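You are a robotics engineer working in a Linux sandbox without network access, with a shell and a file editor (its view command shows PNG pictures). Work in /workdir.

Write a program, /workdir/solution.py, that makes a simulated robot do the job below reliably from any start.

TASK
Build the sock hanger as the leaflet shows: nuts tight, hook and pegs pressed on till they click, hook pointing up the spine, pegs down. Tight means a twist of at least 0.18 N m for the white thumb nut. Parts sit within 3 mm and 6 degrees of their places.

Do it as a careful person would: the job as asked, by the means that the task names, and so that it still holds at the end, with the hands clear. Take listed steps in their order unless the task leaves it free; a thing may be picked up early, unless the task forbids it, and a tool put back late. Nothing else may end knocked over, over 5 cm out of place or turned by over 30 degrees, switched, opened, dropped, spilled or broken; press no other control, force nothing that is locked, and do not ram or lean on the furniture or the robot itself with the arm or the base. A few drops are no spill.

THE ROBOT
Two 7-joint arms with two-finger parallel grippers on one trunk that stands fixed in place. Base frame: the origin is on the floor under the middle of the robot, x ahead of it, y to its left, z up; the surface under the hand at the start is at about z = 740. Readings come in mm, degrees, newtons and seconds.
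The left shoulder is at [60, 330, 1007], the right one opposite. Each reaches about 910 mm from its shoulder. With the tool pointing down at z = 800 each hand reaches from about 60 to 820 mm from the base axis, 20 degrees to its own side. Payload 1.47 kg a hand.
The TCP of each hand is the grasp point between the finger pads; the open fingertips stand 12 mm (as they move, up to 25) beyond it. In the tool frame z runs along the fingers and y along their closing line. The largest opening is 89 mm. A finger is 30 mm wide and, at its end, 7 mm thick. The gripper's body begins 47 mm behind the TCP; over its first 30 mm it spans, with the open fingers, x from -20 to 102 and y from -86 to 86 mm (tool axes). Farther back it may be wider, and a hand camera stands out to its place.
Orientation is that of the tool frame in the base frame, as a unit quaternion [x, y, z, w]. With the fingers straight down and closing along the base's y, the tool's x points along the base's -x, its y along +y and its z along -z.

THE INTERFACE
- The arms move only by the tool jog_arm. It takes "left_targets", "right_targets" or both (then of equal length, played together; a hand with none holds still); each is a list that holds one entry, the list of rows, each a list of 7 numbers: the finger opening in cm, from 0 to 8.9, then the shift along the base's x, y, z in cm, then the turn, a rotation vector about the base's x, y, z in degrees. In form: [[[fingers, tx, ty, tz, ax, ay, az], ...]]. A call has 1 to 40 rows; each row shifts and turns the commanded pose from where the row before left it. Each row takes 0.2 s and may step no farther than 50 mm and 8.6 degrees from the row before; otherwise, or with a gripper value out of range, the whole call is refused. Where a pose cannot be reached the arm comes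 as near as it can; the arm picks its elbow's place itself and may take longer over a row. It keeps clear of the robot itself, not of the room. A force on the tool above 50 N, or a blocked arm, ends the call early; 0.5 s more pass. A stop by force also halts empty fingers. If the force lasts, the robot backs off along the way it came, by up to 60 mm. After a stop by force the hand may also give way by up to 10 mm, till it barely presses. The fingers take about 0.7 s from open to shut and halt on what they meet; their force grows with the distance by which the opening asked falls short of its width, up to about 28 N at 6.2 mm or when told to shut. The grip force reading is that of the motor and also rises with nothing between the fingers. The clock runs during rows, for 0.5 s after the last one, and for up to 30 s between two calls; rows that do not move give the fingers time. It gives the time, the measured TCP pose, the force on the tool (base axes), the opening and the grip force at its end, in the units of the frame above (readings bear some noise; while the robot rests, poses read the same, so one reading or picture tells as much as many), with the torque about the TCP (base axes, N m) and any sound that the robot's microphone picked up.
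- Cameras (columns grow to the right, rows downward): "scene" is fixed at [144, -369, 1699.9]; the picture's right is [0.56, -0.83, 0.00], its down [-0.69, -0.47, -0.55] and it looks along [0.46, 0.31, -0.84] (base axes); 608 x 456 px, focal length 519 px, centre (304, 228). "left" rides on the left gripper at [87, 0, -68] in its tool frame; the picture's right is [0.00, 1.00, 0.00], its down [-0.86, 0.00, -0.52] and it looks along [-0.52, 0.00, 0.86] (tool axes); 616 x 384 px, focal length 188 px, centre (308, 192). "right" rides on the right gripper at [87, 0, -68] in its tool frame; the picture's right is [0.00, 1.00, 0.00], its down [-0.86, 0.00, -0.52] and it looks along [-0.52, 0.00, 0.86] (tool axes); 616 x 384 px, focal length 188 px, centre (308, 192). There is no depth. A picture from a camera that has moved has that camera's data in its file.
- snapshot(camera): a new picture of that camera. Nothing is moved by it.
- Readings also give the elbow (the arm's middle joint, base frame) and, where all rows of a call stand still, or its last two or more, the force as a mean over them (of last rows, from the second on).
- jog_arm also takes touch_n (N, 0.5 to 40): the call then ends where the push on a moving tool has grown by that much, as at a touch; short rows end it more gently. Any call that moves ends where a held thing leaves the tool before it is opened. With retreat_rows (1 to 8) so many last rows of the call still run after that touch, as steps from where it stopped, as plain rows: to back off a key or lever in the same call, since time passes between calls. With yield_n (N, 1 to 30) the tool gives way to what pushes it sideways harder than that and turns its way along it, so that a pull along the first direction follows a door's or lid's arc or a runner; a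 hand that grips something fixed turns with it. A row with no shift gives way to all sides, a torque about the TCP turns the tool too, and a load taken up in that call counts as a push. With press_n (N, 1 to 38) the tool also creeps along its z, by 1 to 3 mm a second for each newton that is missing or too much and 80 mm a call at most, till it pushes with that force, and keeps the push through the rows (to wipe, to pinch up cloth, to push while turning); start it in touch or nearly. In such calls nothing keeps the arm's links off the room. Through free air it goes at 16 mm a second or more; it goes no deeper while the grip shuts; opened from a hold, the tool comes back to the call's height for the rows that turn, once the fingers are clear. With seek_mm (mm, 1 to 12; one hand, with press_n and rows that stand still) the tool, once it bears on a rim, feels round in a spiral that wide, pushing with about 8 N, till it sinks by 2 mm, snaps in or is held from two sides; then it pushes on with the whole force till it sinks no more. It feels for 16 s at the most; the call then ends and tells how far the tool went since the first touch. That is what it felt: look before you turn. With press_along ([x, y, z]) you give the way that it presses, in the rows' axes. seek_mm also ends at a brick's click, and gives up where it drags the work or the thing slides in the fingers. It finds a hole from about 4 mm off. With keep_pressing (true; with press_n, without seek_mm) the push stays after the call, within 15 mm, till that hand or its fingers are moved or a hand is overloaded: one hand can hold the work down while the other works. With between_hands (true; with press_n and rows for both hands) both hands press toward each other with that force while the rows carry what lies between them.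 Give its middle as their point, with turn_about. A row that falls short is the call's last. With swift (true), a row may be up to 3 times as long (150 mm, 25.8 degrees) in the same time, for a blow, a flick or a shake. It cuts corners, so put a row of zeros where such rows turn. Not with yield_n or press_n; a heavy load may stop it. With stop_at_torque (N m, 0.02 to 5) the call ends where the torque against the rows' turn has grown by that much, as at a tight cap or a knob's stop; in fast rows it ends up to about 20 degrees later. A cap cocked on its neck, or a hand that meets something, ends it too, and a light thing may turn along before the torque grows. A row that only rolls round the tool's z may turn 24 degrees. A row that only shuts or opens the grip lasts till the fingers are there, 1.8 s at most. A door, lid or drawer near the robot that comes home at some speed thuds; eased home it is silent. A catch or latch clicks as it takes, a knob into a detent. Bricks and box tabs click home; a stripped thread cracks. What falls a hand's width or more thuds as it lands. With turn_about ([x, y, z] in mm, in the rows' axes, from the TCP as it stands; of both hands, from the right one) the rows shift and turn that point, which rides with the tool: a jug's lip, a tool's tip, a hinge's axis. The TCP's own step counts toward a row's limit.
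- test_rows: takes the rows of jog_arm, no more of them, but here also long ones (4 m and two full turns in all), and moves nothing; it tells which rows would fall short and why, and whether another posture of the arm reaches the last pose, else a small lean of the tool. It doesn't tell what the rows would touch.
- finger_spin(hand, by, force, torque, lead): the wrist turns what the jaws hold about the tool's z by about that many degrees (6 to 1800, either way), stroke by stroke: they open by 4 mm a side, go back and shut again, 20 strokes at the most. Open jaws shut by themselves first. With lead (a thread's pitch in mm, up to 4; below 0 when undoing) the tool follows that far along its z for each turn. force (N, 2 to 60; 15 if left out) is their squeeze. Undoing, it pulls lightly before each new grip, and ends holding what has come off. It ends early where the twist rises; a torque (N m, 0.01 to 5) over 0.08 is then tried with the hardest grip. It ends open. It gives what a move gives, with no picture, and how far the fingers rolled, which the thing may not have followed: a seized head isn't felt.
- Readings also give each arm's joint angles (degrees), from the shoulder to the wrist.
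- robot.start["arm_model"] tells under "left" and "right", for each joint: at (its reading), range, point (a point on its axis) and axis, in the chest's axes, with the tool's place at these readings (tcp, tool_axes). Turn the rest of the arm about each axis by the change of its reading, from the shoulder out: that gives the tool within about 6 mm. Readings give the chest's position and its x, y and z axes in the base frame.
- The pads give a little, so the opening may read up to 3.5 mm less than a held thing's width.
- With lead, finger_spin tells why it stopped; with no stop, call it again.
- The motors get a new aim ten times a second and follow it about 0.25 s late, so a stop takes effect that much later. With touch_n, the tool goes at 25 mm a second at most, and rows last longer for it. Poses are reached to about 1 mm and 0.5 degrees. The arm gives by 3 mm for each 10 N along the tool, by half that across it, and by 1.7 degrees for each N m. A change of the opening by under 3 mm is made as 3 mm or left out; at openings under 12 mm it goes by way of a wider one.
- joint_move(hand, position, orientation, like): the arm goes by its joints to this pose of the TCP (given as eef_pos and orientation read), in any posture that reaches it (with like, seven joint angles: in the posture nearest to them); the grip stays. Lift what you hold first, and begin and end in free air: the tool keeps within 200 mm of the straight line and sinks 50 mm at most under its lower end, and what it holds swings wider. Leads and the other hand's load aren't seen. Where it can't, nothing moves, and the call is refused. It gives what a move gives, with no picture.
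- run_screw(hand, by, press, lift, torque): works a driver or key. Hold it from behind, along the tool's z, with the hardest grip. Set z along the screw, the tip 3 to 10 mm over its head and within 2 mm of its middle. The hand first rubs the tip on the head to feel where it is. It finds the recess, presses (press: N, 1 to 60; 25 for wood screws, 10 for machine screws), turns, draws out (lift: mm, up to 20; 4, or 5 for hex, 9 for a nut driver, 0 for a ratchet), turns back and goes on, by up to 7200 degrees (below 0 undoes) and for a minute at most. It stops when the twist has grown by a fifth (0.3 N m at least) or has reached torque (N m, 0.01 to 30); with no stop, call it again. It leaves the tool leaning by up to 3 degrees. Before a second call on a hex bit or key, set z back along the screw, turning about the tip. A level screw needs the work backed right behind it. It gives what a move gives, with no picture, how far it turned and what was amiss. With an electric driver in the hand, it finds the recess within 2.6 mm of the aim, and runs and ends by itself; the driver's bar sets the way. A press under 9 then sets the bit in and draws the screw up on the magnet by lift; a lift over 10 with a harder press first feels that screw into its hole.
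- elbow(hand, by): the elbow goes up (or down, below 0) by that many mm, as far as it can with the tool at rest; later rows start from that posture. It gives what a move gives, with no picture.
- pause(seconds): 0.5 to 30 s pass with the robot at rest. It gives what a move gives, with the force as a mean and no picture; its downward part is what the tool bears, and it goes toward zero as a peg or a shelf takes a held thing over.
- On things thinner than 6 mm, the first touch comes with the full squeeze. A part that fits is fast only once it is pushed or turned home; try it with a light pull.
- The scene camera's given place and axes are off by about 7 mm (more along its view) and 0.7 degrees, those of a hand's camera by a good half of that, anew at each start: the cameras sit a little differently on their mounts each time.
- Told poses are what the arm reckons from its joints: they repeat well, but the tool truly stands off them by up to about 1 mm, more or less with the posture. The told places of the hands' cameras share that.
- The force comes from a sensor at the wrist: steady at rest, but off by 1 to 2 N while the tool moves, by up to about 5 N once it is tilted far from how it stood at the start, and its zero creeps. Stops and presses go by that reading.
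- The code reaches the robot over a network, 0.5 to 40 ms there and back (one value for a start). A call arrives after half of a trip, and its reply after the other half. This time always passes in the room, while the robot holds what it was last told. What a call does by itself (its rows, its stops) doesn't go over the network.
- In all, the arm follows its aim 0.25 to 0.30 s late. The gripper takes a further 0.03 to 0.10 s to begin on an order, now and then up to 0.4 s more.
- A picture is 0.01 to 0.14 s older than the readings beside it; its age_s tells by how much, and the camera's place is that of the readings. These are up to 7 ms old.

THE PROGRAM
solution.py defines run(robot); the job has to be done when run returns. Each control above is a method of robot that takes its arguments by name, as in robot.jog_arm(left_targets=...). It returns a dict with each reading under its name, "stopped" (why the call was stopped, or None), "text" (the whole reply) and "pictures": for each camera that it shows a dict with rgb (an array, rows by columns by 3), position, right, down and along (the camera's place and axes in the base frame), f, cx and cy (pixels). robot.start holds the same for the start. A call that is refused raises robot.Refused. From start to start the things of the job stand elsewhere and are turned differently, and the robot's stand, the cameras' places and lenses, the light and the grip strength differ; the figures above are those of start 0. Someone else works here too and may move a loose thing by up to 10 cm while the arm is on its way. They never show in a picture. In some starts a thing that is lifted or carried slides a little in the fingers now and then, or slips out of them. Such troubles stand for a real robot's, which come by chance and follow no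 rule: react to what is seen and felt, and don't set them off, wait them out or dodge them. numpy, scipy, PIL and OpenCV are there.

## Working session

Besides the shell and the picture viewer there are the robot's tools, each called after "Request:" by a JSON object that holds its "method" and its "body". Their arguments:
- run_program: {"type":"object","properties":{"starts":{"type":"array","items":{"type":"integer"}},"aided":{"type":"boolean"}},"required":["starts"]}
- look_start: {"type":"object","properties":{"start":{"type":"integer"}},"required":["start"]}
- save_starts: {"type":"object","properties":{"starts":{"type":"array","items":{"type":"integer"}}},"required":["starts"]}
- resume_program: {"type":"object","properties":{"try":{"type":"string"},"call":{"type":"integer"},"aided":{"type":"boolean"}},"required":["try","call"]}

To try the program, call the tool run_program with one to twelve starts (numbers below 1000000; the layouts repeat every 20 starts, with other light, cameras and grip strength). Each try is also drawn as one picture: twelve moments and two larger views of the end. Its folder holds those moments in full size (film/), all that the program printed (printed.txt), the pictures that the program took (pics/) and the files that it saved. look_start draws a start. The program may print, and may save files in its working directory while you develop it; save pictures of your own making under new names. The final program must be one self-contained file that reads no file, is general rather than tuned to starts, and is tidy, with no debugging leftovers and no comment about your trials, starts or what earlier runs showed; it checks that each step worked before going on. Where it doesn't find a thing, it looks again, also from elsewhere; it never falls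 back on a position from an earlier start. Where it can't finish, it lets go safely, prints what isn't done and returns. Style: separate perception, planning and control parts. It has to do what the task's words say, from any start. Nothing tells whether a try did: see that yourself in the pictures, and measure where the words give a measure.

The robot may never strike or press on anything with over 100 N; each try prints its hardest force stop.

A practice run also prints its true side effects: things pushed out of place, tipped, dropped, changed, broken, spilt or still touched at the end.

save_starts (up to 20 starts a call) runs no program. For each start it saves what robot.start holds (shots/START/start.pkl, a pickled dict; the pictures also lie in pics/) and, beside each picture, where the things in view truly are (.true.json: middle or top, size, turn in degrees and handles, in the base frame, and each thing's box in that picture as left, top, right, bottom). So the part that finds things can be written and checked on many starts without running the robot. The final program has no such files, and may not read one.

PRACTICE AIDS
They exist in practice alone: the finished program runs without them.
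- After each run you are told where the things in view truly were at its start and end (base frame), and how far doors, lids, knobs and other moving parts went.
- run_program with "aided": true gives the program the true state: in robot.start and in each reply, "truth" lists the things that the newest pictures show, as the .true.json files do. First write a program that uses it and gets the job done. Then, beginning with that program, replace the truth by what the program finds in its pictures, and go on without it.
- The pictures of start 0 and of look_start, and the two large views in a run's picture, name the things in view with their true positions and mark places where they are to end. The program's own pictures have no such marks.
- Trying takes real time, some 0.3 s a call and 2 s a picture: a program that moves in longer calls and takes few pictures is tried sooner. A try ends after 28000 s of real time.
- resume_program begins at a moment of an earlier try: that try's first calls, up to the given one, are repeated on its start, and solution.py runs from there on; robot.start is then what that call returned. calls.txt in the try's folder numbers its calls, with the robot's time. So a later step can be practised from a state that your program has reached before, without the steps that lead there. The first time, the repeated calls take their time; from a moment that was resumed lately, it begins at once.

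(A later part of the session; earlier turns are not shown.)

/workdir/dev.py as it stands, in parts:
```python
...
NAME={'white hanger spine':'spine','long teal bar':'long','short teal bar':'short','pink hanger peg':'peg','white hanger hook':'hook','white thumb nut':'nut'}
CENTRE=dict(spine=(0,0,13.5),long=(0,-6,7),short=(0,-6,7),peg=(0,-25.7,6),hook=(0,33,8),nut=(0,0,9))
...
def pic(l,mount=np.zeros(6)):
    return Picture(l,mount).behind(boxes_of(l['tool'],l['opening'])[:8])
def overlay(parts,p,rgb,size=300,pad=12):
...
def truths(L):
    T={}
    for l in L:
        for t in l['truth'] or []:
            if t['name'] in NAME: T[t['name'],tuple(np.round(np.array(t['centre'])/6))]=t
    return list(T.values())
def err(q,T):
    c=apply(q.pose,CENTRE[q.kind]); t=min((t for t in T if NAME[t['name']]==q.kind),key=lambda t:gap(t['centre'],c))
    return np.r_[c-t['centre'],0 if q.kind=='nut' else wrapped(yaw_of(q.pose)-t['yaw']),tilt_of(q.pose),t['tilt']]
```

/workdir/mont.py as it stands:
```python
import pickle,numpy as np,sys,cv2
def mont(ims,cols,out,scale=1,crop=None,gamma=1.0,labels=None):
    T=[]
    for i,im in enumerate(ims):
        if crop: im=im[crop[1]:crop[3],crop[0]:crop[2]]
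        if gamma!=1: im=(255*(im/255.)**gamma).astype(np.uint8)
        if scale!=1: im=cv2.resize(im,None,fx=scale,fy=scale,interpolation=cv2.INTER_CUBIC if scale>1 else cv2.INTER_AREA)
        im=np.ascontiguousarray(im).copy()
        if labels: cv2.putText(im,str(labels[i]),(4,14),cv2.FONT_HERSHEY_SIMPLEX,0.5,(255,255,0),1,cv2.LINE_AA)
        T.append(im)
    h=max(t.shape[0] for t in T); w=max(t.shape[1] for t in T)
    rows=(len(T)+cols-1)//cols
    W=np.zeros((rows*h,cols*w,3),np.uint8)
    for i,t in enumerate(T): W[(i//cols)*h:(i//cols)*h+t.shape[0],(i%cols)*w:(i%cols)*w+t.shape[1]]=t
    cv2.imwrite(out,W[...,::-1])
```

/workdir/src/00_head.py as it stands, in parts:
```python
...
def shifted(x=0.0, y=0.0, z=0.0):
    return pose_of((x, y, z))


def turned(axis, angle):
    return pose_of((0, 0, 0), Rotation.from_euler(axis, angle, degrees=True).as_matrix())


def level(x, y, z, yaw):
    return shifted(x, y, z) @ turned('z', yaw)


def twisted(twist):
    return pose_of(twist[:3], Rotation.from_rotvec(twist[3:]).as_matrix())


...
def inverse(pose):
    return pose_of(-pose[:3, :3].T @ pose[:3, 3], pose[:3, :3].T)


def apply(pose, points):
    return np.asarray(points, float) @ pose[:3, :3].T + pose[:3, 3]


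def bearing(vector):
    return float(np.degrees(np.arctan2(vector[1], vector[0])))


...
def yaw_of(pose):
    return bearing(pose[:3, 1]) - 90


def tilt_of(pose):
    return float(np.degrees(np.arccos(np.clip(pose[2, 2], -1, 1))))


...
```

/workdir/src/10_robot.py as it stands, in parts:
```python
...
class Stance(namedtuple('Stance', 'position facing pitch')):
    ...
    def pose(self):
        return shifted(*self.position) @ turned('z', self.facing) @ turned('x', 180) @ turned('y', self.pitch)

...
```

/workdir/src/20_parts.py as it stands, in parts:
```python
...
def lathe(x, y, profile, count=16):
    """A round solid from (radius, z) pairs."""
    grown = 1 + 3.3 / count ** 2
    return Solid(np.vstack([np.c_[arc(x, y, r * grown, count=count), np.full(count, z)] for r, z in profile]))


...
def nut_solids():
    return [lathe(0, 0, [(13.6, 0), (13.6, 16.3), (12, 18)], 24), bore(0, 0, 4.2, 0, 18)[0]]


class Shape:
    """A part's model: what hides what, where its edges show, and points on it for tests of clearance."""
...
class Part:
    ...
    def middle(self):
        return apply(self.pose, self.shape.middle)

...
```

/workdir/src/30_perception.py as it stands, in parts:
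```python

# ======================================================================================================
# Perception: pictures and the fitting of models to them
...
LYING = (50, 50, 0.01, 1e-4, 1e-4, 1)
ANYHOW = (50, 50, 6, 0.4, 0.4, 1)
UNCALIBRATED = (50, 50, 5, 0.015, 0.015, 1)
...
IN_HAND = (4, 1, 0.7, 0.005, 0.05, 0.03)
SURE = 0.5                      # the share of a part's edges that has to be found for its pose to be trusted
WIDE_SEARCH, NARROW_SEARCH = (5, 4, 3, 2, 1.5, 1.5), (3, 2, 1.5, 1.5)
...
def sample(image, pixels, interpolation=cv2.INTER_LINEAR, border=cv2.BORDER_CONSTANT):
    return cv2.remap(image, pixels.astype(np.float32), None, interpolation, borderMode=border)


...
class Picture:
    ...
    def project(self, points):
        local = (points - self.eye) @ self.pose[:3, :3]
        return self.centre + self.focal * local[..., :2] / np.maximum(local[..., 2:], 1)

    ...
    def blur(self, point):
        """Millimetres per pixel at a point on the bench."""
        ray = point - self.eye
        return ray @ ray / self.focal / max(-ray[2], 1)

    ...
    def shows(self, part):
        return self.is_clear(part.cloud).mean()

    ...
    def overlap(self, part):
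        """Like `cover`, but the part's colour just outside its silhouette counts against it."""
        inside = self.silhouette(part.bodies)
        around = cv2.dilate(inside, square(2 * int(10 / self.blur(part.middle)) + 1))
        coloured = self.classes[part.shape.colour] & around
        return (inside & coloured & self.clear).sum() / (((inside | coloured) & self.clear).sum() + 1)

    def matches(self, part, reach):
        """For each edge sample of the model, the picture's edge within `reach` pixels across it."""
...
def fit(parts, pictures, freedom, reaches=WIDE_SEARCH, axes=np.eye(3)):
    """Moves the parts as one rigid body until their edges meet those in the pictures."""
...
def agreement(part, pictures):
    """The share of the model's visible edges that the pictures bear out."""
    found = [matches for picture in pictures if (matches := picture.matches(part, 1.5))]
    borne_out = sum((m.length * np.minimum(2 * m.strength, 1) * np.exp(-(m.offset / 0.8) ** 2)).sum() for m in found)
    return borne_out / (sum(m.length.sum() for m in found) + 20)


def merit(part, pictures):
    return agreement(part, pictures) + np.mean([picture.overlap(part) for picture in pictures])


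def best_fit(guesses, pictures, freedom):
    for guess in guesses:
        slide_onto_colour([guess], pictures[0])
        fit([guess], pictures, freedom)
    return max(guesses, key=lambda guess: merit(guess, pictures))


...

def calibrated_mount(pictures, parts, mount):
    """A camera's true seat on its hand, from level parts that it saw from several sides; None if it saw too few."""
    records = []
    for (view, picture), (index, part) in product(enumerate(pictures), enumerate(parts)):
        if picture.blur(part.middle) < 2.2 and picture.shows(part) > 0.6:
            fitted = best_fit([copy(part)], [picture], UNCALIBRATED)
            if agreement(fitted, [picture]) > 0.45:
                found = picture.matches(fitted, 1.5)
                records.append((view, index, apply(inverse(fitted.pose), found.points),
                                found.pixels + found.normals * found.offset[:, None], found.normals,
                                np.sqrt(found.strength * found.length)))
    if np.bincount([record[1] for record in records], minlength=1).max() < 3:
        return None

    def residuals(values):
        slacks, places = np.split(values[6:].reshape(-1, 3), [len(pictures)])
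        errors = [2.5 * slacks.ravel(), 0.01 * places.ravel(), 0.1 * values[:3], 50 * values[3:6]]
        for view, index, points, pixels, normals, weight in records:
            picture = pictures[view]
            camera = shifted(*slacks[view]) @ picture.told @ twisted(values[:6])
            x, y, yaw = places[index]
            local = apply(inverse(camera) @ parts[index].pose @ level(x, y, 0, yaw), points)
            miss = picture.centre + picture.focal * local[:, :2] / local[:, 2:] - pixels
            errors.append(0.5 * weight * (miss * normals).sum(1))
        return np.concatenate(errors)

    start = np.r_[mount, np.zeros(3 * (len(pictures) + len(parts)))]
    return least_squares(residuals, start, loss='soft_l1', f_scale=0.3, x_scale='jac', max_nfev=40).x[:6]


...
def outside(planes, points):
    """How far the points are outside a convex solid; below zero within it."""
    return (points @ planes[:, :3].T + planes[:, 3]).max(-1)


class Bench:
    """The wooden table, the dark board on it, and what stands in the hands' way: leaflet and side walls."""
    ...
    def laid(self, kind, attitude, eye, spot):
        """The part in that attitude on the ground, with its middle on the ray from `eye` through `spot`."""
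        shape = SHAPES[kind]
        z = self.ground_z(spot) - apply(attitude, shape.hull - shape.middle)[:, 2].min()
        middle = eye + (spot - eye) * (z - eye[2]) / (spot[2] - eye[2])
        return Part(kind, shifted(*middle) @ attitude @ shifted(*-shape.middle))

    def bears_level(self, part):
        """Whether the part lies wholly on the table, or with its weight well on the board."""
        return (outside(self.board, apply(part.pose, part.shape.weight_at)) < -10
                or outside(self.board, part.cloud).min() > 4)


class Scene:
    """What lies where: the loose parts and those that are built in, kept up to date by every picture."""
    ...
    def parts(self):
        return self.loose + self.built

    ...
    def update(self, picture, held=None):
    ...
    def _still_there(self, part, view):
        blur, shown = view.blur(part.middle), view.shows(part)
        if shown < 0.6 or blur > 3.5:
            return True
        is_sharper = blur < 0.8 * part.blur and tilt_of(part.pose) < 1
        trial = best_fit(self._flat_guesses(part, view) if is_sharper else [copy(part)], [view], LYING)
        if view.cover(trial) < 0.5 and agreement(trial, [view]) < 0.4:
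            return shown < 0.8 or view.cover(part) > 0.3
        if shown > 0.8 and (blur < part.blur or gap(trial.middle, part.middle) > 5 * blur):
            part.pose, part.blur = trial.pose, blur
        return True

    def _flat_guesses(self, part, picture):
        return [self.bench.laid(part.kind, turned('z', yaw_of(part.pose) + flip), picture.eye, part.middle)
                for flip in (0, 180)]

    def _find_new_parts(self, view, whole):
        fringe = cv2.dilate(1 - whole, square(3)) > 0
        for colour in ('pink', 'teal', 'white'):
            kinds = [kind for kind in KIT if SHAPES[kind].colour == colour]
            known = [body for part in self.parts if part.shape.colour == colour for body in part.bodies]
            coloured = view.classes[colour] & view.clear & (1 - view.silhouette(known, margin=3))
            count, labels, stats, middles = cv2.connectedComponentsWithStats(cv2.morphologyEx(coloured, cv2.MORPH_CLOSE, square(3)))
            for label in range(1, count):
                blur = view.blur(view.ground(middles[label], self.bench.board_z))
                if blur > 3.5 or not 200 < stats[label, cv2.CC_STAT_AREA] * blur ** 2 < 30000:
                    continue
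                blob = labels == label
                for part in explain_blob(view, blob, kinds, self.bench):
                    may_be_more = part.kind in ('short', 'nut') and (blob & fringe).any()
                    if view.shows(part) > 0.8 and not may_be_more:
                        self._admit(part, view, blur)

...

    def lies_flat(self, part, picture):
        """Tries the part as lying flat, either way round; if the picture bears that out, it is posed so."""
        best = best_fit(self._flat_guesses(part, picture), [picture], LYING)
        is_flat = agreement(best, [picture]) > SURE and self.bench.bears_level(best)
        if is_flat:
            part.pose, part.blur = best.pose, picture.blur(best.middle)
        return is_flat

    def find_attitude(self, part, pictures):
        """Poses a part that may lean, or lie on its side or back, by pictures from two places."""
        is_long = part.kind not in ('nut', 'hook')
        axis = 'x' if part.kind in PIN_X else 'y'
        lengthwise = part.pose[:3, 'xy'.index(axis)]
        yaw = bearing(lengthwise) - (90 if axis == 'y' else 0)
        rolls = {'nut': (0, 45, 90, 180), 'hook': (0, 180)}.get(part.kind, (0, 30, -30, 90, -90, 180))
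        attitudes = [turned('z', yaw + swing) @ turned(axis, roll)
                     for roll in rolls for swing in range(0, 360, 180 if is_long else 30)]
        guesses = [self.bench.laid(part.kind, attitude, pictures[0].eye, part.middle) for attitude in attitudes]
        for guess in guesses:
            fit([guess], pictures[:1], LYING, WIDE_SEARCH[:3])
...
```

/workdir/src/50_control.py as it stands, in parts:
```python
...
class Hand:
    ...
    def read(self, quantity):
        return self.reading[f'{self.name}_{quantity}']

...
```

```bash
cd /workdir; cat > t5.py <<'E'
from dev import *
out=[];lab=[]
for s in (11,13):
    L=pickle.load(open(f'runs/014_start{s}/log.pkl','rb')); m=pickle.load(open(f'v/mount{s}.pkl','rb'))['left']
    for l in L:
        if l['tag']!='calib' or l['hand']!='left': continue
        p=pic(l,m); F=[]; txt=''
        for t in l['truth']:
            if t['name'] not in NAME: continue
            k=NAME[t['name']]
            q=Part(k,level(*t['centre'],t['yaw'])@shifted(*-np.array(CENTRE[k])))
            if p.shows(q)<.3 or p.blur(q.middle)>3: continue
            f=best_fit([q],[p],UNCALIBRATED); F.append(f); txt+=f'{k[:2]} {agreement(f,[p]):.2f} '
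            print(s,k,round(p.shows(q),2),round(p.blur(q.middle),1),round(agreement(f,[p]),2),err(f,[t]).round(1))
        im=(255*(l['rgb']/255.)**.7).astype(np.uint8)
        for f in F:
            if M:=p.matches(f,1.5):
                for q,o,w in zip(M.pixels,M.offset,M.strength): im[int(round(q[1])),int(round(q[0]))]=(0,255,0) if w>.2 and abs(o)<.8 else (255,0,0)
        out.append(im[:300]); lab.append(txt)
mont(out,2,'v/a.png',labels=lab)
E
python3 t5.py
```

```text
11 spine 0.65 0.7 0.88 [-1.8 -3.7  2.8  0.6  0.1  0. ]
11 long 0.47 2.5 0.75 [-3.8 -2.3 -1.2  0.5  0.3  0. ]
11 nut 1.0 2.5 0.1 [ 1.7 -0.3 -0.7  0.   0.  50. ]
11 nut 1.0 1.1 0.56 [-5.1 -2.5 -5.   0.   0.1  0. ]
11 hook 1.0 2.0 0.61 [-2.8 -0.7 -1.4 -0.2  0.3  0. ]
11 spine 1.0 0.7 0.71 [ 2.2 -2.   0.1  0.6  0.3  0. ]
11 long 0.58 2.3 0.7 [ 0.1 -2.3 -0.9  0.5  0.3  0. ]
11 nut 1.0 2.6 0.14 [-0.2  0.2 -0.1  0.   0.  50. ]
11 nut 0.76 1.2 0.44 [-0.4 -2.7 -2.9  0.   0.   0. ]
11 spine 1.0 1.0 0.49 [ 0.5 -3.  -1.   0.3  0.5  0. ]
11 long 0.83 2.6 0.76 [-0.2 -3.2 -0.9  0.4  0.3  0. ]
11 hook 0.38 1.3 0.73 [ 1.  -1.1 -1.5  2.2  0.1  0. ]
11 spine 0.84 0.7 0.69 [1.6 0.5 1.4 0.6 0.2 0. ]
11 nut 1.0 1.1 0.51 [-0.9  0.3 -3.8  0.   0.   0. ]
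13 short 1.0 1.0 0.6 [ 3.2  2.4 -2.2  1.6  1.4  0. ]
13 long 1.0 0.8 0.49 [ 4.2  4.8 -1.8  0.8  1.6  0. ]
13 short 0.76 0.9 0.44 [-1.4  1.  -1.3  0.3  0.3  0. ]
13 long 0.53 0.8 0.64 [-3.   3.9 -3.7  0.6  0.6  0. ]
13 nut 1.0 1.6 0.34 [-2.7  7.2 -1.2  0.   0.   0. ]
13 nut 1.0 2.7 0.09 [-2.9  1.5 -0.2  0.   0.   0. ]
13 short 1.0 1.3 0.58 [-1.7  1.8 -3.1  0.3  0.8  0. ]
13 long 0.55 1.2 0.73 [-3.8  3.7 -6.3  0.7  0.3  0. ]
13 nut 1.0 2.0 0.37 [-1.7  5.8 -3.3  0.   0.1  0. ]
13 hook 1.0 1.5 0.28 [-3.   5.1 -5.1  0.9  0.1  0. ]
13 long 1.0 0.8 0.48 [-1.1 -4.5 -3.1  0.5  0.1  0. ]
13 nut 0.64 1.8 0.13 [ 2.7 -2.5 -0.3  0.   0.   0. ]
13 nut 0.88 2.8 0.25 [ 2.4  1.5 -1.4  0.   0.   0. ]
13 hook 0.98 2.0 0.58 [-1.7 -2.3 -5.7 -0.6  0.2  0. ]
```

View /workdir/v/a.png

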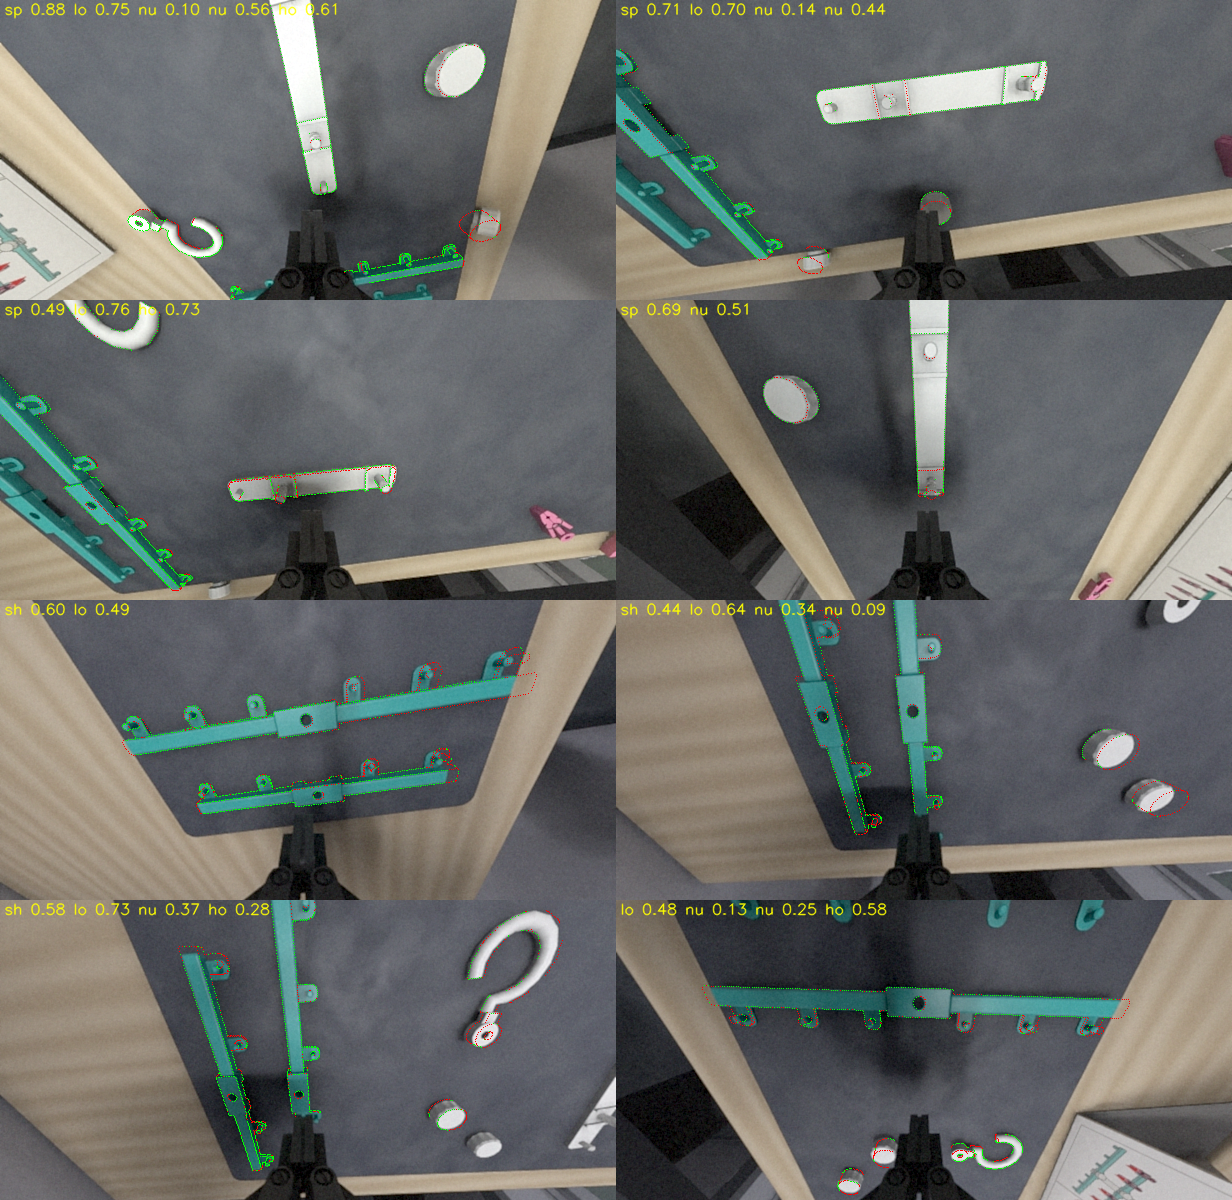

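```bash
cd /workdir; python3 - <<'E'
s=open('src/30_perception.py').read()
a=s.index("def calibrated_mount"); b=s.index("# ======",a)
s=s[:a]+'''def sightings(pictures, parts):
    """Which points of which part show where in which picture, however far off the camera's told place is."""
    found = []
    for (view, picture), (index, part) in product(enumerate(pictures), enumerate(parts)):
        if picture.blur(part.middle) < 2.6 and picture.shows(part) > 0.45:
            guesses = [part.at(shifted(z=z) @ part.pose) for z in (-6, 0, 6)]
            fitted = best_fit(guesses, [picture], UNCALIBRATED)
            if agreement(fitted, [picture]) > 0.5:
                edges = picture.matches(fitted, 1.5)
                found.append((view, index, apply(inverse(fitted.pose), edges.points),
                              edges.pixels + edges.normals * edges.offset[:, None], edges.normals,
                              0.5 * np.sqrt(edges.strength * edges.length)))
    return found


def calibrate(pictures, parts):
    """A camera's true seat on its hand, from level parts that it saw from several sides; None if it saw too few."""
    def residuals(values):
        slacks, places = np.split(values[6:].reshape(-1, 3), [len(pictures)])
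        errors = [2 * slacks.ravel(), 0.01 * places.ravel(), 0.1 * values[:3], 50 * values[3:6]]
        for view, index, points, pixels, normals, weight in seen:
            picture, (x, y, yaw) = pictures[view], places[index]
            camera = shifted(*slacks[view]) @ picture.told @ twisted(values[:6])
            local = apply(inverse(camera) @ parts[index].pose @ level(x, y, 0, yaw), points)
            miss = picture.centre + picture.focal * local[:, :2] / local[:, 2:] - pixels
            errors.append(weight * (miss * normals).sum(1))
        return np.concatenate(errors)

    values = np.zeros(6 + 3 * len(pictures) + 3 * len(parts))
    for _ in range(2):
        seen = sightings(pictures, parts)
        sides = {(index, round(bearing(pictures[view].told[:3, 0]) / 60)) for view, index, *_ in seen}
        if len(sides) - len({index for index, _ in sides}) < 2:
            return None
        values = least_squares(residuals, values, loss='soft_l1', f_scale=0.3, x_scale='jac', max_nfev=15).x
        for picture in pictures:
            picture.pose = picture.told @ twisted(values[:6])
    return values[:6]


'''+s[b:]
open('src/30_perception.py','w').write(s)
E
cat > t4.py <<'E'
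from dev import *
import sys
out=[]; Z={}
for s in (1,6,11,13):
    L=pickle.load(open(f'runs/014_start{s}/log.pkl','rb')); T=truths(L)
    for l in L: l['p']=pic(l)
    P=[l['p'] for l in L if l['tag']=='survey']
    b=Bench(P,750.); sc=Scene(b)
    for p in P: sc.update(p)
    mounts={}
    for h in ('left','right'):
        t=time.time(); C=[l['p'] for l in L if l['tag'] in sys.argv[1:] and l['hand']==h]
        lv=[q for q in sc.loose if q.kind!='nut' and outside(b.board,q.middle)<-12]
        m=calibrate(C,lv)
        if m is None: print('  none'); m=np.zeros(6)
        mounts[h]=m
        print(s,h,m[:3],np.degrees(m[3:]),round(time.time()-t,1),end=' ')
        E=[]
        for l in L:
            if l['tag'] in('calib','close') and l['hand']==h:
                p=pic(l,m)
                for q in sc.loose:
                    if p.blur(q.middle)<1.5 and p.shows(q)>.9 and err(q,T)[5]<2:
                        f=best_fit(sc._flat_guesses(q,p),[p],LYING); e=err(f,T); E.append(np.r_[e[:4],agreement(f,[p])])
                        z=f.middle[2]; fit([f],[p],UNCALIBRATED); Z.setdefault(q.kind,[]).append((f.middle[2]-z,E[-1][4],agreement(f,[p])))
        E=np.array(E); print('n',len(E),'mean',E.mean(0),'sd',E.std(0)[:4],'min',E[:,4].min().round(2))
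    pickle.dump(mounts,open(f'v/mount{s}.pkl','wb'))
for k in Z: print(k,len(Z[k]),np.mean(Z[k],0),np.std(Z[k],0),np.min(Z[k],0))
E
python3 t4.py calib; python3 t4.py calib survey
```

```text
1 left [-4.22  3.02  2.81] [-0.29  0.37  0.5 ] 1.8 n 14 mean [ 0.82 -1.53  0.03 -0.05  0.66] sd [0.38 0.43 0.2  0.23] min 0.42
1 right [ 2.34 -0.91  4.61] [ 0.05  0.33 -0.13] 1.6 n 8 mean [0.54 0.39 0.   0.03 0.62] sd [0.38 0.27 0.   0.35] min 0.55
  none
6 left [0. 0. 0.] [0. 0. 0.] 0.0 n 3 mean [2.92 0.06 0.17 0.09 0.64] sd [0.09 0.55 0.24 0.12] min 0.59
6 right [-1.68  1.29  3.82] [-0.15  0.03 -0.23] 1.7 n 7 mean [ 0.36  0.11 -0.04  0.13  0.77] sd [0.38 0.74 0.06 0.26] min 0.71
11 left [-2.11  2.78  0.8 ] [ 0.19  0.24 -0.4 ] 2.0 n 7 mean [ 0.28 -0.84  0.19  0.19  0.58] sd [0.26 0.32 0.27 0.18] min 0.44
11 right [-0.77 -1.14 -4.36] [-0.26 -0.35  0.01] 1.2 n 8 mean [-0.52  0.21  0.   -0.11  0.71] sd [0.23 0.52 0.   0.14] min 0.62
13 left [ 3.13 -1.67 -9.41] [-0.1   0.1   0.19] 2.7 n 9 mean [ 1.24  0.26 -0.02  0.29  0.6 ] sd [0.52 0.29 0.04 0.26] min 0.4
13 right [0.7  4.9  3.22] [ 0.43 -0.05  0.44] 1.6 n 9 mean [0.05 0.17 0.   0.17 0.7 ] sd [0.21 0.54 0.   0.28] min 0.43
hook 8 [0.07 0.76 0.77] [0.37 0.03 0.03] [-0.45  0.67  0.69]
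nut 15 [-1.18  0.49  0.58] [2.42 0.07 0.07] [-4.71  0.4   0.44]
spine 6 [0.4  0.67 0.69] [0.6  0.09 0.1 ] [-0.54  0.47  0.48]
peg 30 [0.19 0.71 0.72] [1.1  0.08 0.07] [-2.98  0.55  0.57]
long 3 [-0.14  0.69  0.7 ] [0.22 0.06 0.06] [-0.4   0.6   0.61]
short 3 [-0.21  0.74  0.75] [0.08 0.02 0.02] [-0.33  0.71  0.72]
1 left [-3.89  3.05  2.83] [-0.22  0.24  0.43] 4.3 n 13 mean [ 0.98 -1.46  0.03 -0.06  0.68] sd [0.38 0.41 0.21 0.23] min 0.45
1 right [ 2.5  -1.    4.63] [-0.06  0.34 -0.13] 2.8 n 8 mean [0.47 0.26 0.   0.   0.62] sd [0.48 0.32 0.   0.36] min 0.55
6 left [ 0.05  0.05 -0.  ] [ 0.23 -0.41 -0.06] 1.5 n 3 mean [3.57 0.91 0.17 0.03 0.63] sd [0.11 0.5  0.24 0.05] min 0.59
6 right [-1.56  1.22  3.98] [-0.16 -0.03 -0.17] 4.4 n 7 mean [ 0.23  0.05 -0.04  0.05  0.77] sd [0.33 0.66 0.06 0.26] min 0.72
11 left [-2.37  3.5   1.03] [ 0.16  0.22 -0.2 ] 7.0 n 7 mean [-0.32 -0.62  0.19  0.09  0.58] sd [0.45 0.38 0.27 0.09] min 0.43
11 right [-0.89 -1.21 -4.29] [-0.3  -0.28 -0.04] 2.0 n 8 mean [-0.59  0.16  0.   -0.05  0.72] sd [0.21 0.54 0.   0.15] min 0.62
13 left [ 3.02 -1.15 -8.83] [-0.06 -0.04  0.23] 8.0 n 9 mean [ 1.06  0.67 -0.02  0.25  0.6 ] sd [0.34 0.21 0.04 0.23] min 0.4
13 right [0.81 5.5  3.08] [ 0.61 -0.11  0.4 ] 3.9 n 9 mean [0.   0.16 0.   0.17 0.7 ] sd [0.28 0.65 0.   0.28] min 0.44
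hook 8 [-0.    0.76  0.77] [0.32 0.03 0.03] [-0.57  0.68  0.69]
spine 6 [0.5  0.67 0.69] [0.63 0.09 0.1 ] [-0.38  0.48  0.48]
peg 30 [0.19 0.71 0.72] [1.1  0.08 0.07] [-2.85  0.55  0.56]
nut 14 [-0.89  0.5   0.56] [2.12 0.06 0.06] [-3.82  0.4   0.44]
long 3 [-0.28  0.68  0.7 ] [0.15 0.06 0.06] [-0.43  0.61  0.61]
short 3 [-0.37  0.74  0.75] [0.12 0.02 0.02] [-0.48  0.71  0.72]
```

```bash
cd /workdir; python3 t4.py calib >/dev/null; cat > t5.py <<'E'
from dev import *
out=[];lab=[]
for s in (1,11,13):
    L=pickle.load(open(f'runs/014_start{s}/log.pkl','rb')); M=pickle.load(open(f'v/mount{s}.pkl','rb'))
    for l in L:
        if l['tag']=='survey': continue
        p=pic(l,M[l['hand']])
        for t in l['truth']:
            k=NAME.get(t['name'])
            if k!='nut' or t['tilt']>2: continue
            q=Part(k,level(*t['centre'],t['yaw'])@shifted(*-np.array(CENTRE[k])))
            if p.shows(q)<.9 or p.blur(q.middle)>1.3: continue
            f=best_fit([q],[p],LYING); e=err(f,[t])
            out.append(overlay([f],p,l['rgb'],240,8)); lab.append(f'{s} {agreement(f,[p]):.2f} {e[:2].round(1)}')
mont(out[:10],5,'v/a.png',labels=lab)
E
python3 t5.py
```

```text
(no output)
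```

View /workdir/v/a.png

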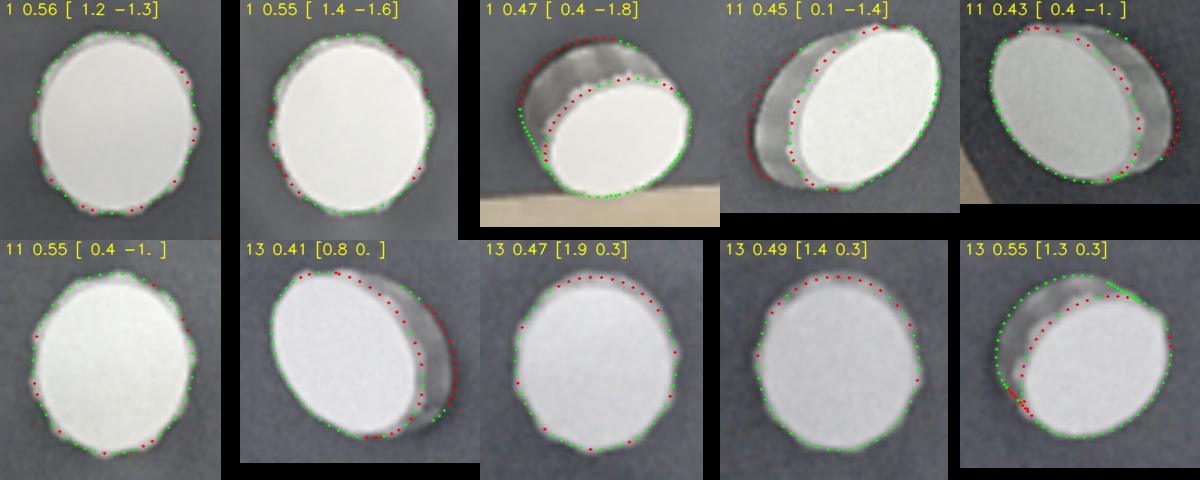

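```bash
cd /workdir; cat > t5.py <<'E'
from dev import *
S=[]
for s in (1,11,13):
    L=pickle.load(open(f'runs/014_start{s}/log.pkl','rb')); M=pickle.load(open(f'v/mount{s}.pkl','rb'))
    for l in L:
        if l['tag']=='survey': continue
        p=pic(l,M[l['hand']])
        for t in l['truth']:
            k=NAME.get(t['name'])
            if k!='nut' or t['tilt']>2: continue
            q=Part(k,level(*t['centre'],t['yaw'])@shifted(*-np.array(CENTRE[k])))
            if p.shows(q)>.9 and p.blur(q.middle)<1.7: S.append((p,q))
R=[]
for r0,r1,h,z0 in product((12.4,12.9,13.4),(12.4,12.8,13.2),(17.2,18),(0,1)):
    SHAPES['nut']=Shape('white',[lathe(0,0,[(r0,z0),(r1,h)],24)],(0,0,9))
    A=[];Z=[]
    for p,q in S:
        f=best_fit([copy(q)],[p],LYING); A.append(agreement(f,[p])); z=f.middle[2]; fit([f],[p],UNCALIBRATED); Z.append(f.middle[2]-z)
    R.append((np.mean(A),np.min(A),np.mean(Z),np.std(Z),r0,r1,h,z0))
print(len(S)); print(np.array(sorted(R)[::-1][:8]))
E
python3 t5.py
```

```text
18
[[ 0.58  0.44  1.42  2.76 12.9  12.8  17.2   1.  ]
 [ 0.56  0.43  2.03  2.57 12.4  12.8  17.2   1.  ]
 [ 0.56  0.43  1.09  2.84 13.4  12.8  17.2   1.  ]
 [ 0.55  0.45  1.04  2.79 12.4  12.8  18.    1.  ]
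 [ 0.55  0.43  1.52  2.72 12.4  12.8  17.2   0.  ]
 [ 0.55  0.42  1.34  2.76 12.9  12.8  17.2   0.  ]
 [ 0.54  0.4   0.76  2.84 12.9  12.8  18.    1.  ]
 [ 0.53  0.43  1.21  2.77 13.4  12.8  17.2   0.  ]]
```

```bash
cd /workdir; sed -i 's/lathe(0, 0, \[(13.6, 0), (13.6, 16.3), (12, 18)\], 24)/lathe(0, 0, [(12.3, 0), (12.9, 1.2), (12.9, 17.6)], 24)/' src/20_parts.py; cat > t5.py <<'E'
from dev import *
out=[];lab=[];S=[]
for s in (1,6,11,13):
    L=pickle.load(open(f'runs/014_start{s}/log.pkl','rb')); M=pickle.load(open(f'v/mount{s}.pkl','rb'))
    for l in L:
        if l['tag']=='survey' or l['hand']=='left': continue
        p=pic(l,M[l['hand']])
        for t in l['truth']:
            k=NAME.get(t['name'])
            if k!='peg' or t['tilt']>2: continue
            q=Part(k,level(*t['centre'],t['yaw'])@shifted(*-np.array(CENTRE[k])))
            if p.shows(q)<.9 or p.blur(q.middle)>1.25: continue
            f=best_fit([q],[p],LYING); S.append((p,f))
            x,y=np.meshgrid(np.arange(-12,12,.15),np.arange(-20,-50,-.15))
            G=p.project(apply(f.pose,np.dstack([x,y,0*x+11.5])))
            im=sample(l['rgb'],G,cv2.INTER_CUBIC); m=sample(p.signals['pink'],G,cv2.INTER_CUBIC)
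            out.append((im,m)); lab.append(f'{s} {p.blur(q.middle):.2f}')
print(len(out))
mean=np.mean([m/np.percentile(m,90) for _,m in out],0); mean=np.dstack([np.clip(mean*230,0,255).astype(np.uint8)]*3).copy()
cv2.circle(mean,(80,int(13.8/.15)),int(7/.15),(255,0,0),1)
mont([o[0] for o in out[::2]][:13]+[mean],7,'v/a.png',labels=lab[::2][:13]+['mean'],gamma=.8)
E
python3 t5.py
```

```text
19
```

View /workdir/v/a.png

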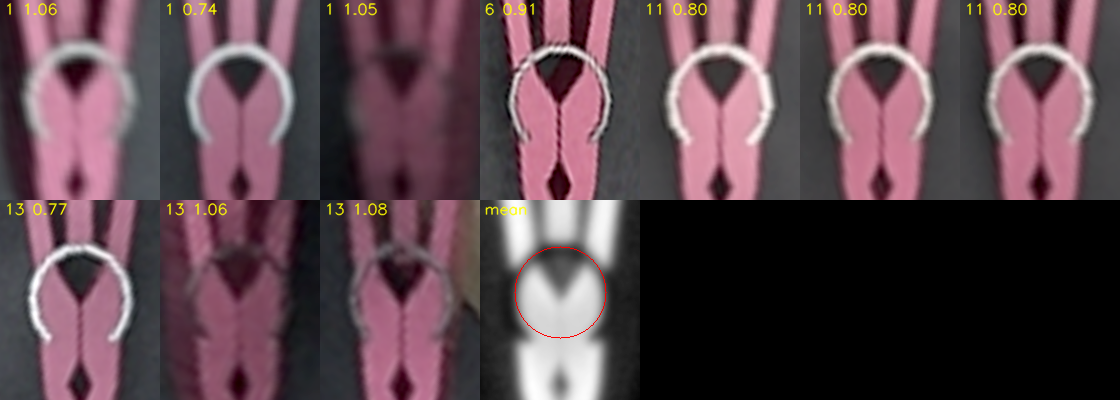

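```bash
cd /workdir; cat >> t5.py <<'E'
def dip(p,f,y0):
    y=y0+np.array([2.6,0,-2.6]); x=4.9+(y+29)*.17
    P=np.stack([np.c_[k*x,y,np.full(3,11.4)] for k in (-1,1)])
    v=sample(p.signals['pink'],p.project(apply(f.pose,P)),cv2.INTER_CUBIC).mean(0)
    return 1-2*v[1]/(v[0]+v[2])
for y0 in (-28.5,-29,-29.5,-21): print(y0,np.sort([dip(p,f,y0) for p,f in S]))
E
python3 t5.py
```

```text
19
-28.5 [0.12 0.14 0.14 0.16 0.28 0.34 0.35 0.36 0.41 0.42 0.42 0.46 0.47 0.48 0.51 0.51 0.52 0.57 0.58]
-29 [0.18 0.2  0.21 0.26 0.38 0.47 0.49 0.51 0.55 0.62 0.66 0.67 0.67 0.68 0.69 0.69 0.71 0.75 0.95]
-29.5 [0.2  0.22 0.28 0.29 0.41 0.48 0.49 0.54 0.57 0.68 0.71 0.71 0.72 0.72 0.73 0.74 0.74 0.75 0.96]
-21 [-0.05 -0.03 -0.03 -0.02 -0.01 -0.01 -0.01 -0.   -0.   -0.   -0.    0.    0.    0.    0.01  0.01  0.02  0.03  0.03]
```

```bash
cd /workdir; python3 - <<'E'
s=open('src/30_perception.py').read()
s=s.replace('''def merit(part, pictures):
    return agreement(part, pictures) + np.mean([picture.overlap(part) for picture in pictures])
''','''def ring_evidence(part, picture):
    """Above zero where a peg's spring ring cuts across the pink of its handles as it should, below where it doesn't."""
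    sight = picture.eye - part.middle
    if part.kind != 'peg' or picture.blur(part.middle) > 1.3 or sight @ part.pose[:3, 2] < 0.6 * np.linalg.norm(sight):
        return 0.0
    handles = np.array([[(side * 5.3, -26.7, 11.4), (side * 4.85, -29.3, 11.4), (side * 4.4, -31.9, 11.4)]
                        for side in (-1, 1)])
    before, crossing, after = sample(picture.signals['pink'], picture.project(apply(part.pose, handles))).mean(0)
    dip = 1 - 2 * crossing / max(before + after, 0.1)
    return float(np.clip(2 * (dip - 0.12), -0.2, 0.2))


def merit(part, pictures):
    return agreement(part, pictures) + np.mean([picture.overlap(part) + ring_evidence(part, picture)
                                                for picture in pictures])
''')
a=s.index("    def _flat_guesses"); b=s.index("    def _find_new_parts")
s=s[:a]+'''    def _guesses(self, part, picture, rolls=(0,), swings=(0, 180)):
        """The part where it is, rolled about its length and swung round by these angles."""
        axis = 'x' if part.kind in PIN_X else 'y'
        yaw = bearing(part.pose[:3, 0]) if axis == 'x' else yaw_of(part.pose)
        return [self.bench.laid(part.kind, turned('z', yaw + swing) @ turned(axis, roll), picture.eye, part.middle)
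                for roll, swing in product(rolls, swings)]

'''+s[b:]
s=s.replace("self._flat_guesses(part, view)","self._guesses(part, view)")
a=s.index("    def lies_flat")
s=s[:a]+'''    def lies_flat(self, part, picture):
        """Whether the picture shows the part lying level and face up; if so, it is posed by it."""
        best = best_fit(self._guesses(part, picture, rolls=(0, 180)), [picture], LYING)
        is_flat = tilt_of(best.pose) < 1 and agreement(best, [picture]) > SURE and self.bench.bears_level(best)
        if is_flat:
            part.pose, part.blur = best.pose, picture.blur(best.middle)
        return is_flat

    def find_attitude(self, part, pictures):
        """Poses a part that may lean, or lie on its side or back, by pictures from two places."""
        if part.kind in ('nut', 'hook'):
            guesses = self._guesses(part, pictures[0], (0, 45, 90, 180), range(0, 360, 30))
        else:
            guesses = self._guesses(part, pictures[0], (0, 30, -30, 90, -90, 180))
        best = best_fit(guesses, pictures, ANYHOW)
        self.debug = sorted((round(merit(g, pictures), 2), round(tilt_of(g.pose)), round(bearing(g.pose[:3,2]))) for g in guesses)[::-1][:6]
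        part.pose, part.blur = best.pose, pictures[0].blur(best.middle)
        return agreement(best, pictures)
'''
s=s.replace("SURE = 0.5 ","SURE = 0.4 ")
open('src/30_perception.py','w').write(s)
E
sed -i 's/_flat_guesses/_guesses/' t4.py
cat > t5.py <<'E'
from dev import *
out=[];lab=[]
for s in (1,6,11,13):
    L=pickle.load(open(f'runs/014_start{s}/log.pkl','rb')); T=truths(L); M=pickle.load(open(f'v/mount{s}.pkl','rb'))
    for l in L: l['p']=pic(l,M[l['hand']])
    P=[l['p'] for l in L if l['tag']=='survey']
    b=Bench(P,750.); sc=Scene(b)
    for p in P: sc.update(p)
    bad=n=0
    for q in sc.loose:
        e=err(q,T); V=sorted([l for l in L if l['p'].shows(q)>.85],key=lambda l:l['p'].blur(q.middle))
        if e[5]<2:
            for l in V:
                if l['p'].blur(q.middle)<1.2:
                    f=copy(q); n+=1
                    if not sc.lies_flat(f,l['p']) or abs(err(f,T)[3])>3: print('   fail',s,q.kind,err(f,T),b.bears_level(f))
            continue
        A=V[0]; B=next(l for l in V if np.linalg.norm(l['p'].eye-A['p'].eye)>50)
        flat=sc.lies_flat(copy(q),A['p']); t=time.time()
        a=sc.find_attitude(q,[A['p'],B['p']])
        print(s,q.kind,flat,round(a,2),err(q,T).round(1),round(B['p'].blur(q.middle),1),round(time.time()-t,1),[tuple(map(float,d)) for d in sc.debug])
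        out+=[overlay([q],l['p'],l['rgb'],200) for l in (A,B)]
mont(out,6,'v/a.png')
E
python3 t5.py
```

```text
1 peg False 0.42 [  0.1  -0.3  -0.3 -90.4  92.6  90. ] 1.5 0.2 [(1.31, 93.0, -164.0), (1.28, 97.0, 12.0), (1.09, 92.0, -165.0), (1.05, 94.0, 14.0), (0.97, 174.0, -59.0), (0.89, 3.0, 52.0)]
1 peg False 0.66 [ 1.3 -0.3 -1.2 -3.9 28.6 31. ] 1.2 0.2 [(1.68, 29.0, -91.0), (1.4, 18.0, -100.0), (1.09, 174.0, -73.0), (1.07, 93.0, -79.0), (1.05, 34.0, 105.0), (0.96, 75.0, 105.0)]
6 long False 0.51 [  2.8   0.8  -1.8 105.7  90.1  90. ] 1.1 1.3 [(1.32, 90.0, -176.0), (1.08, 91.0, 4.0), (0.99, 179.0, -141.0), (0.97, 25.0, 5.0), (0.97, 2.0, 15.0), (0.92, 177.0, -167.0)]
6 peg False 0.82 [-0.6 -0.3  0.6 -2.6 19.6 19. ] 1.1 0.3 [(1.88, 20.0, -179.0), (1.5, 161.0, 0.0), (0.98, 31.0, 53.0), (0.93, 96.0, 58.0), (0.93, 94.0, 59.0), (0.92, 169.0, 18.0)]
   fail 6 nut [ 1.8 -1.6  0.   0.   0.   0. ] True
11 nut False 0.49 [-0.  -1.7  1.9  0.  50.8 50. ] 1.7 0.5 [(1.28, 51.0, 179.0), (1.2, 50.0, -85.0), (1.17, 56.0, 92.0), (1.17, 35.0, -74.0), (1.09, 58.0, -164.0), (1.08, 70.0, 157.0)]
11 peg False 0.75 [-0.1 -0.  -0.5 -0.2  8.7  8. ] 1.0 0.2 [(1.81, 9.0, 166.0), (1.71, 10.0, 142.0), (1.66, 10.0, -157.0), (1.49, 171.0, -21.0), (0.94, 96.0, -90.0), (0.94, 85.0, 90.0)]
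   fail 13 peg [-0.51 -0.51  0.   -0.15  0.    0.  ] False
   fail 13 peg [-0.51 -0.51  0.   -0.15  0.    0.  ] False
```

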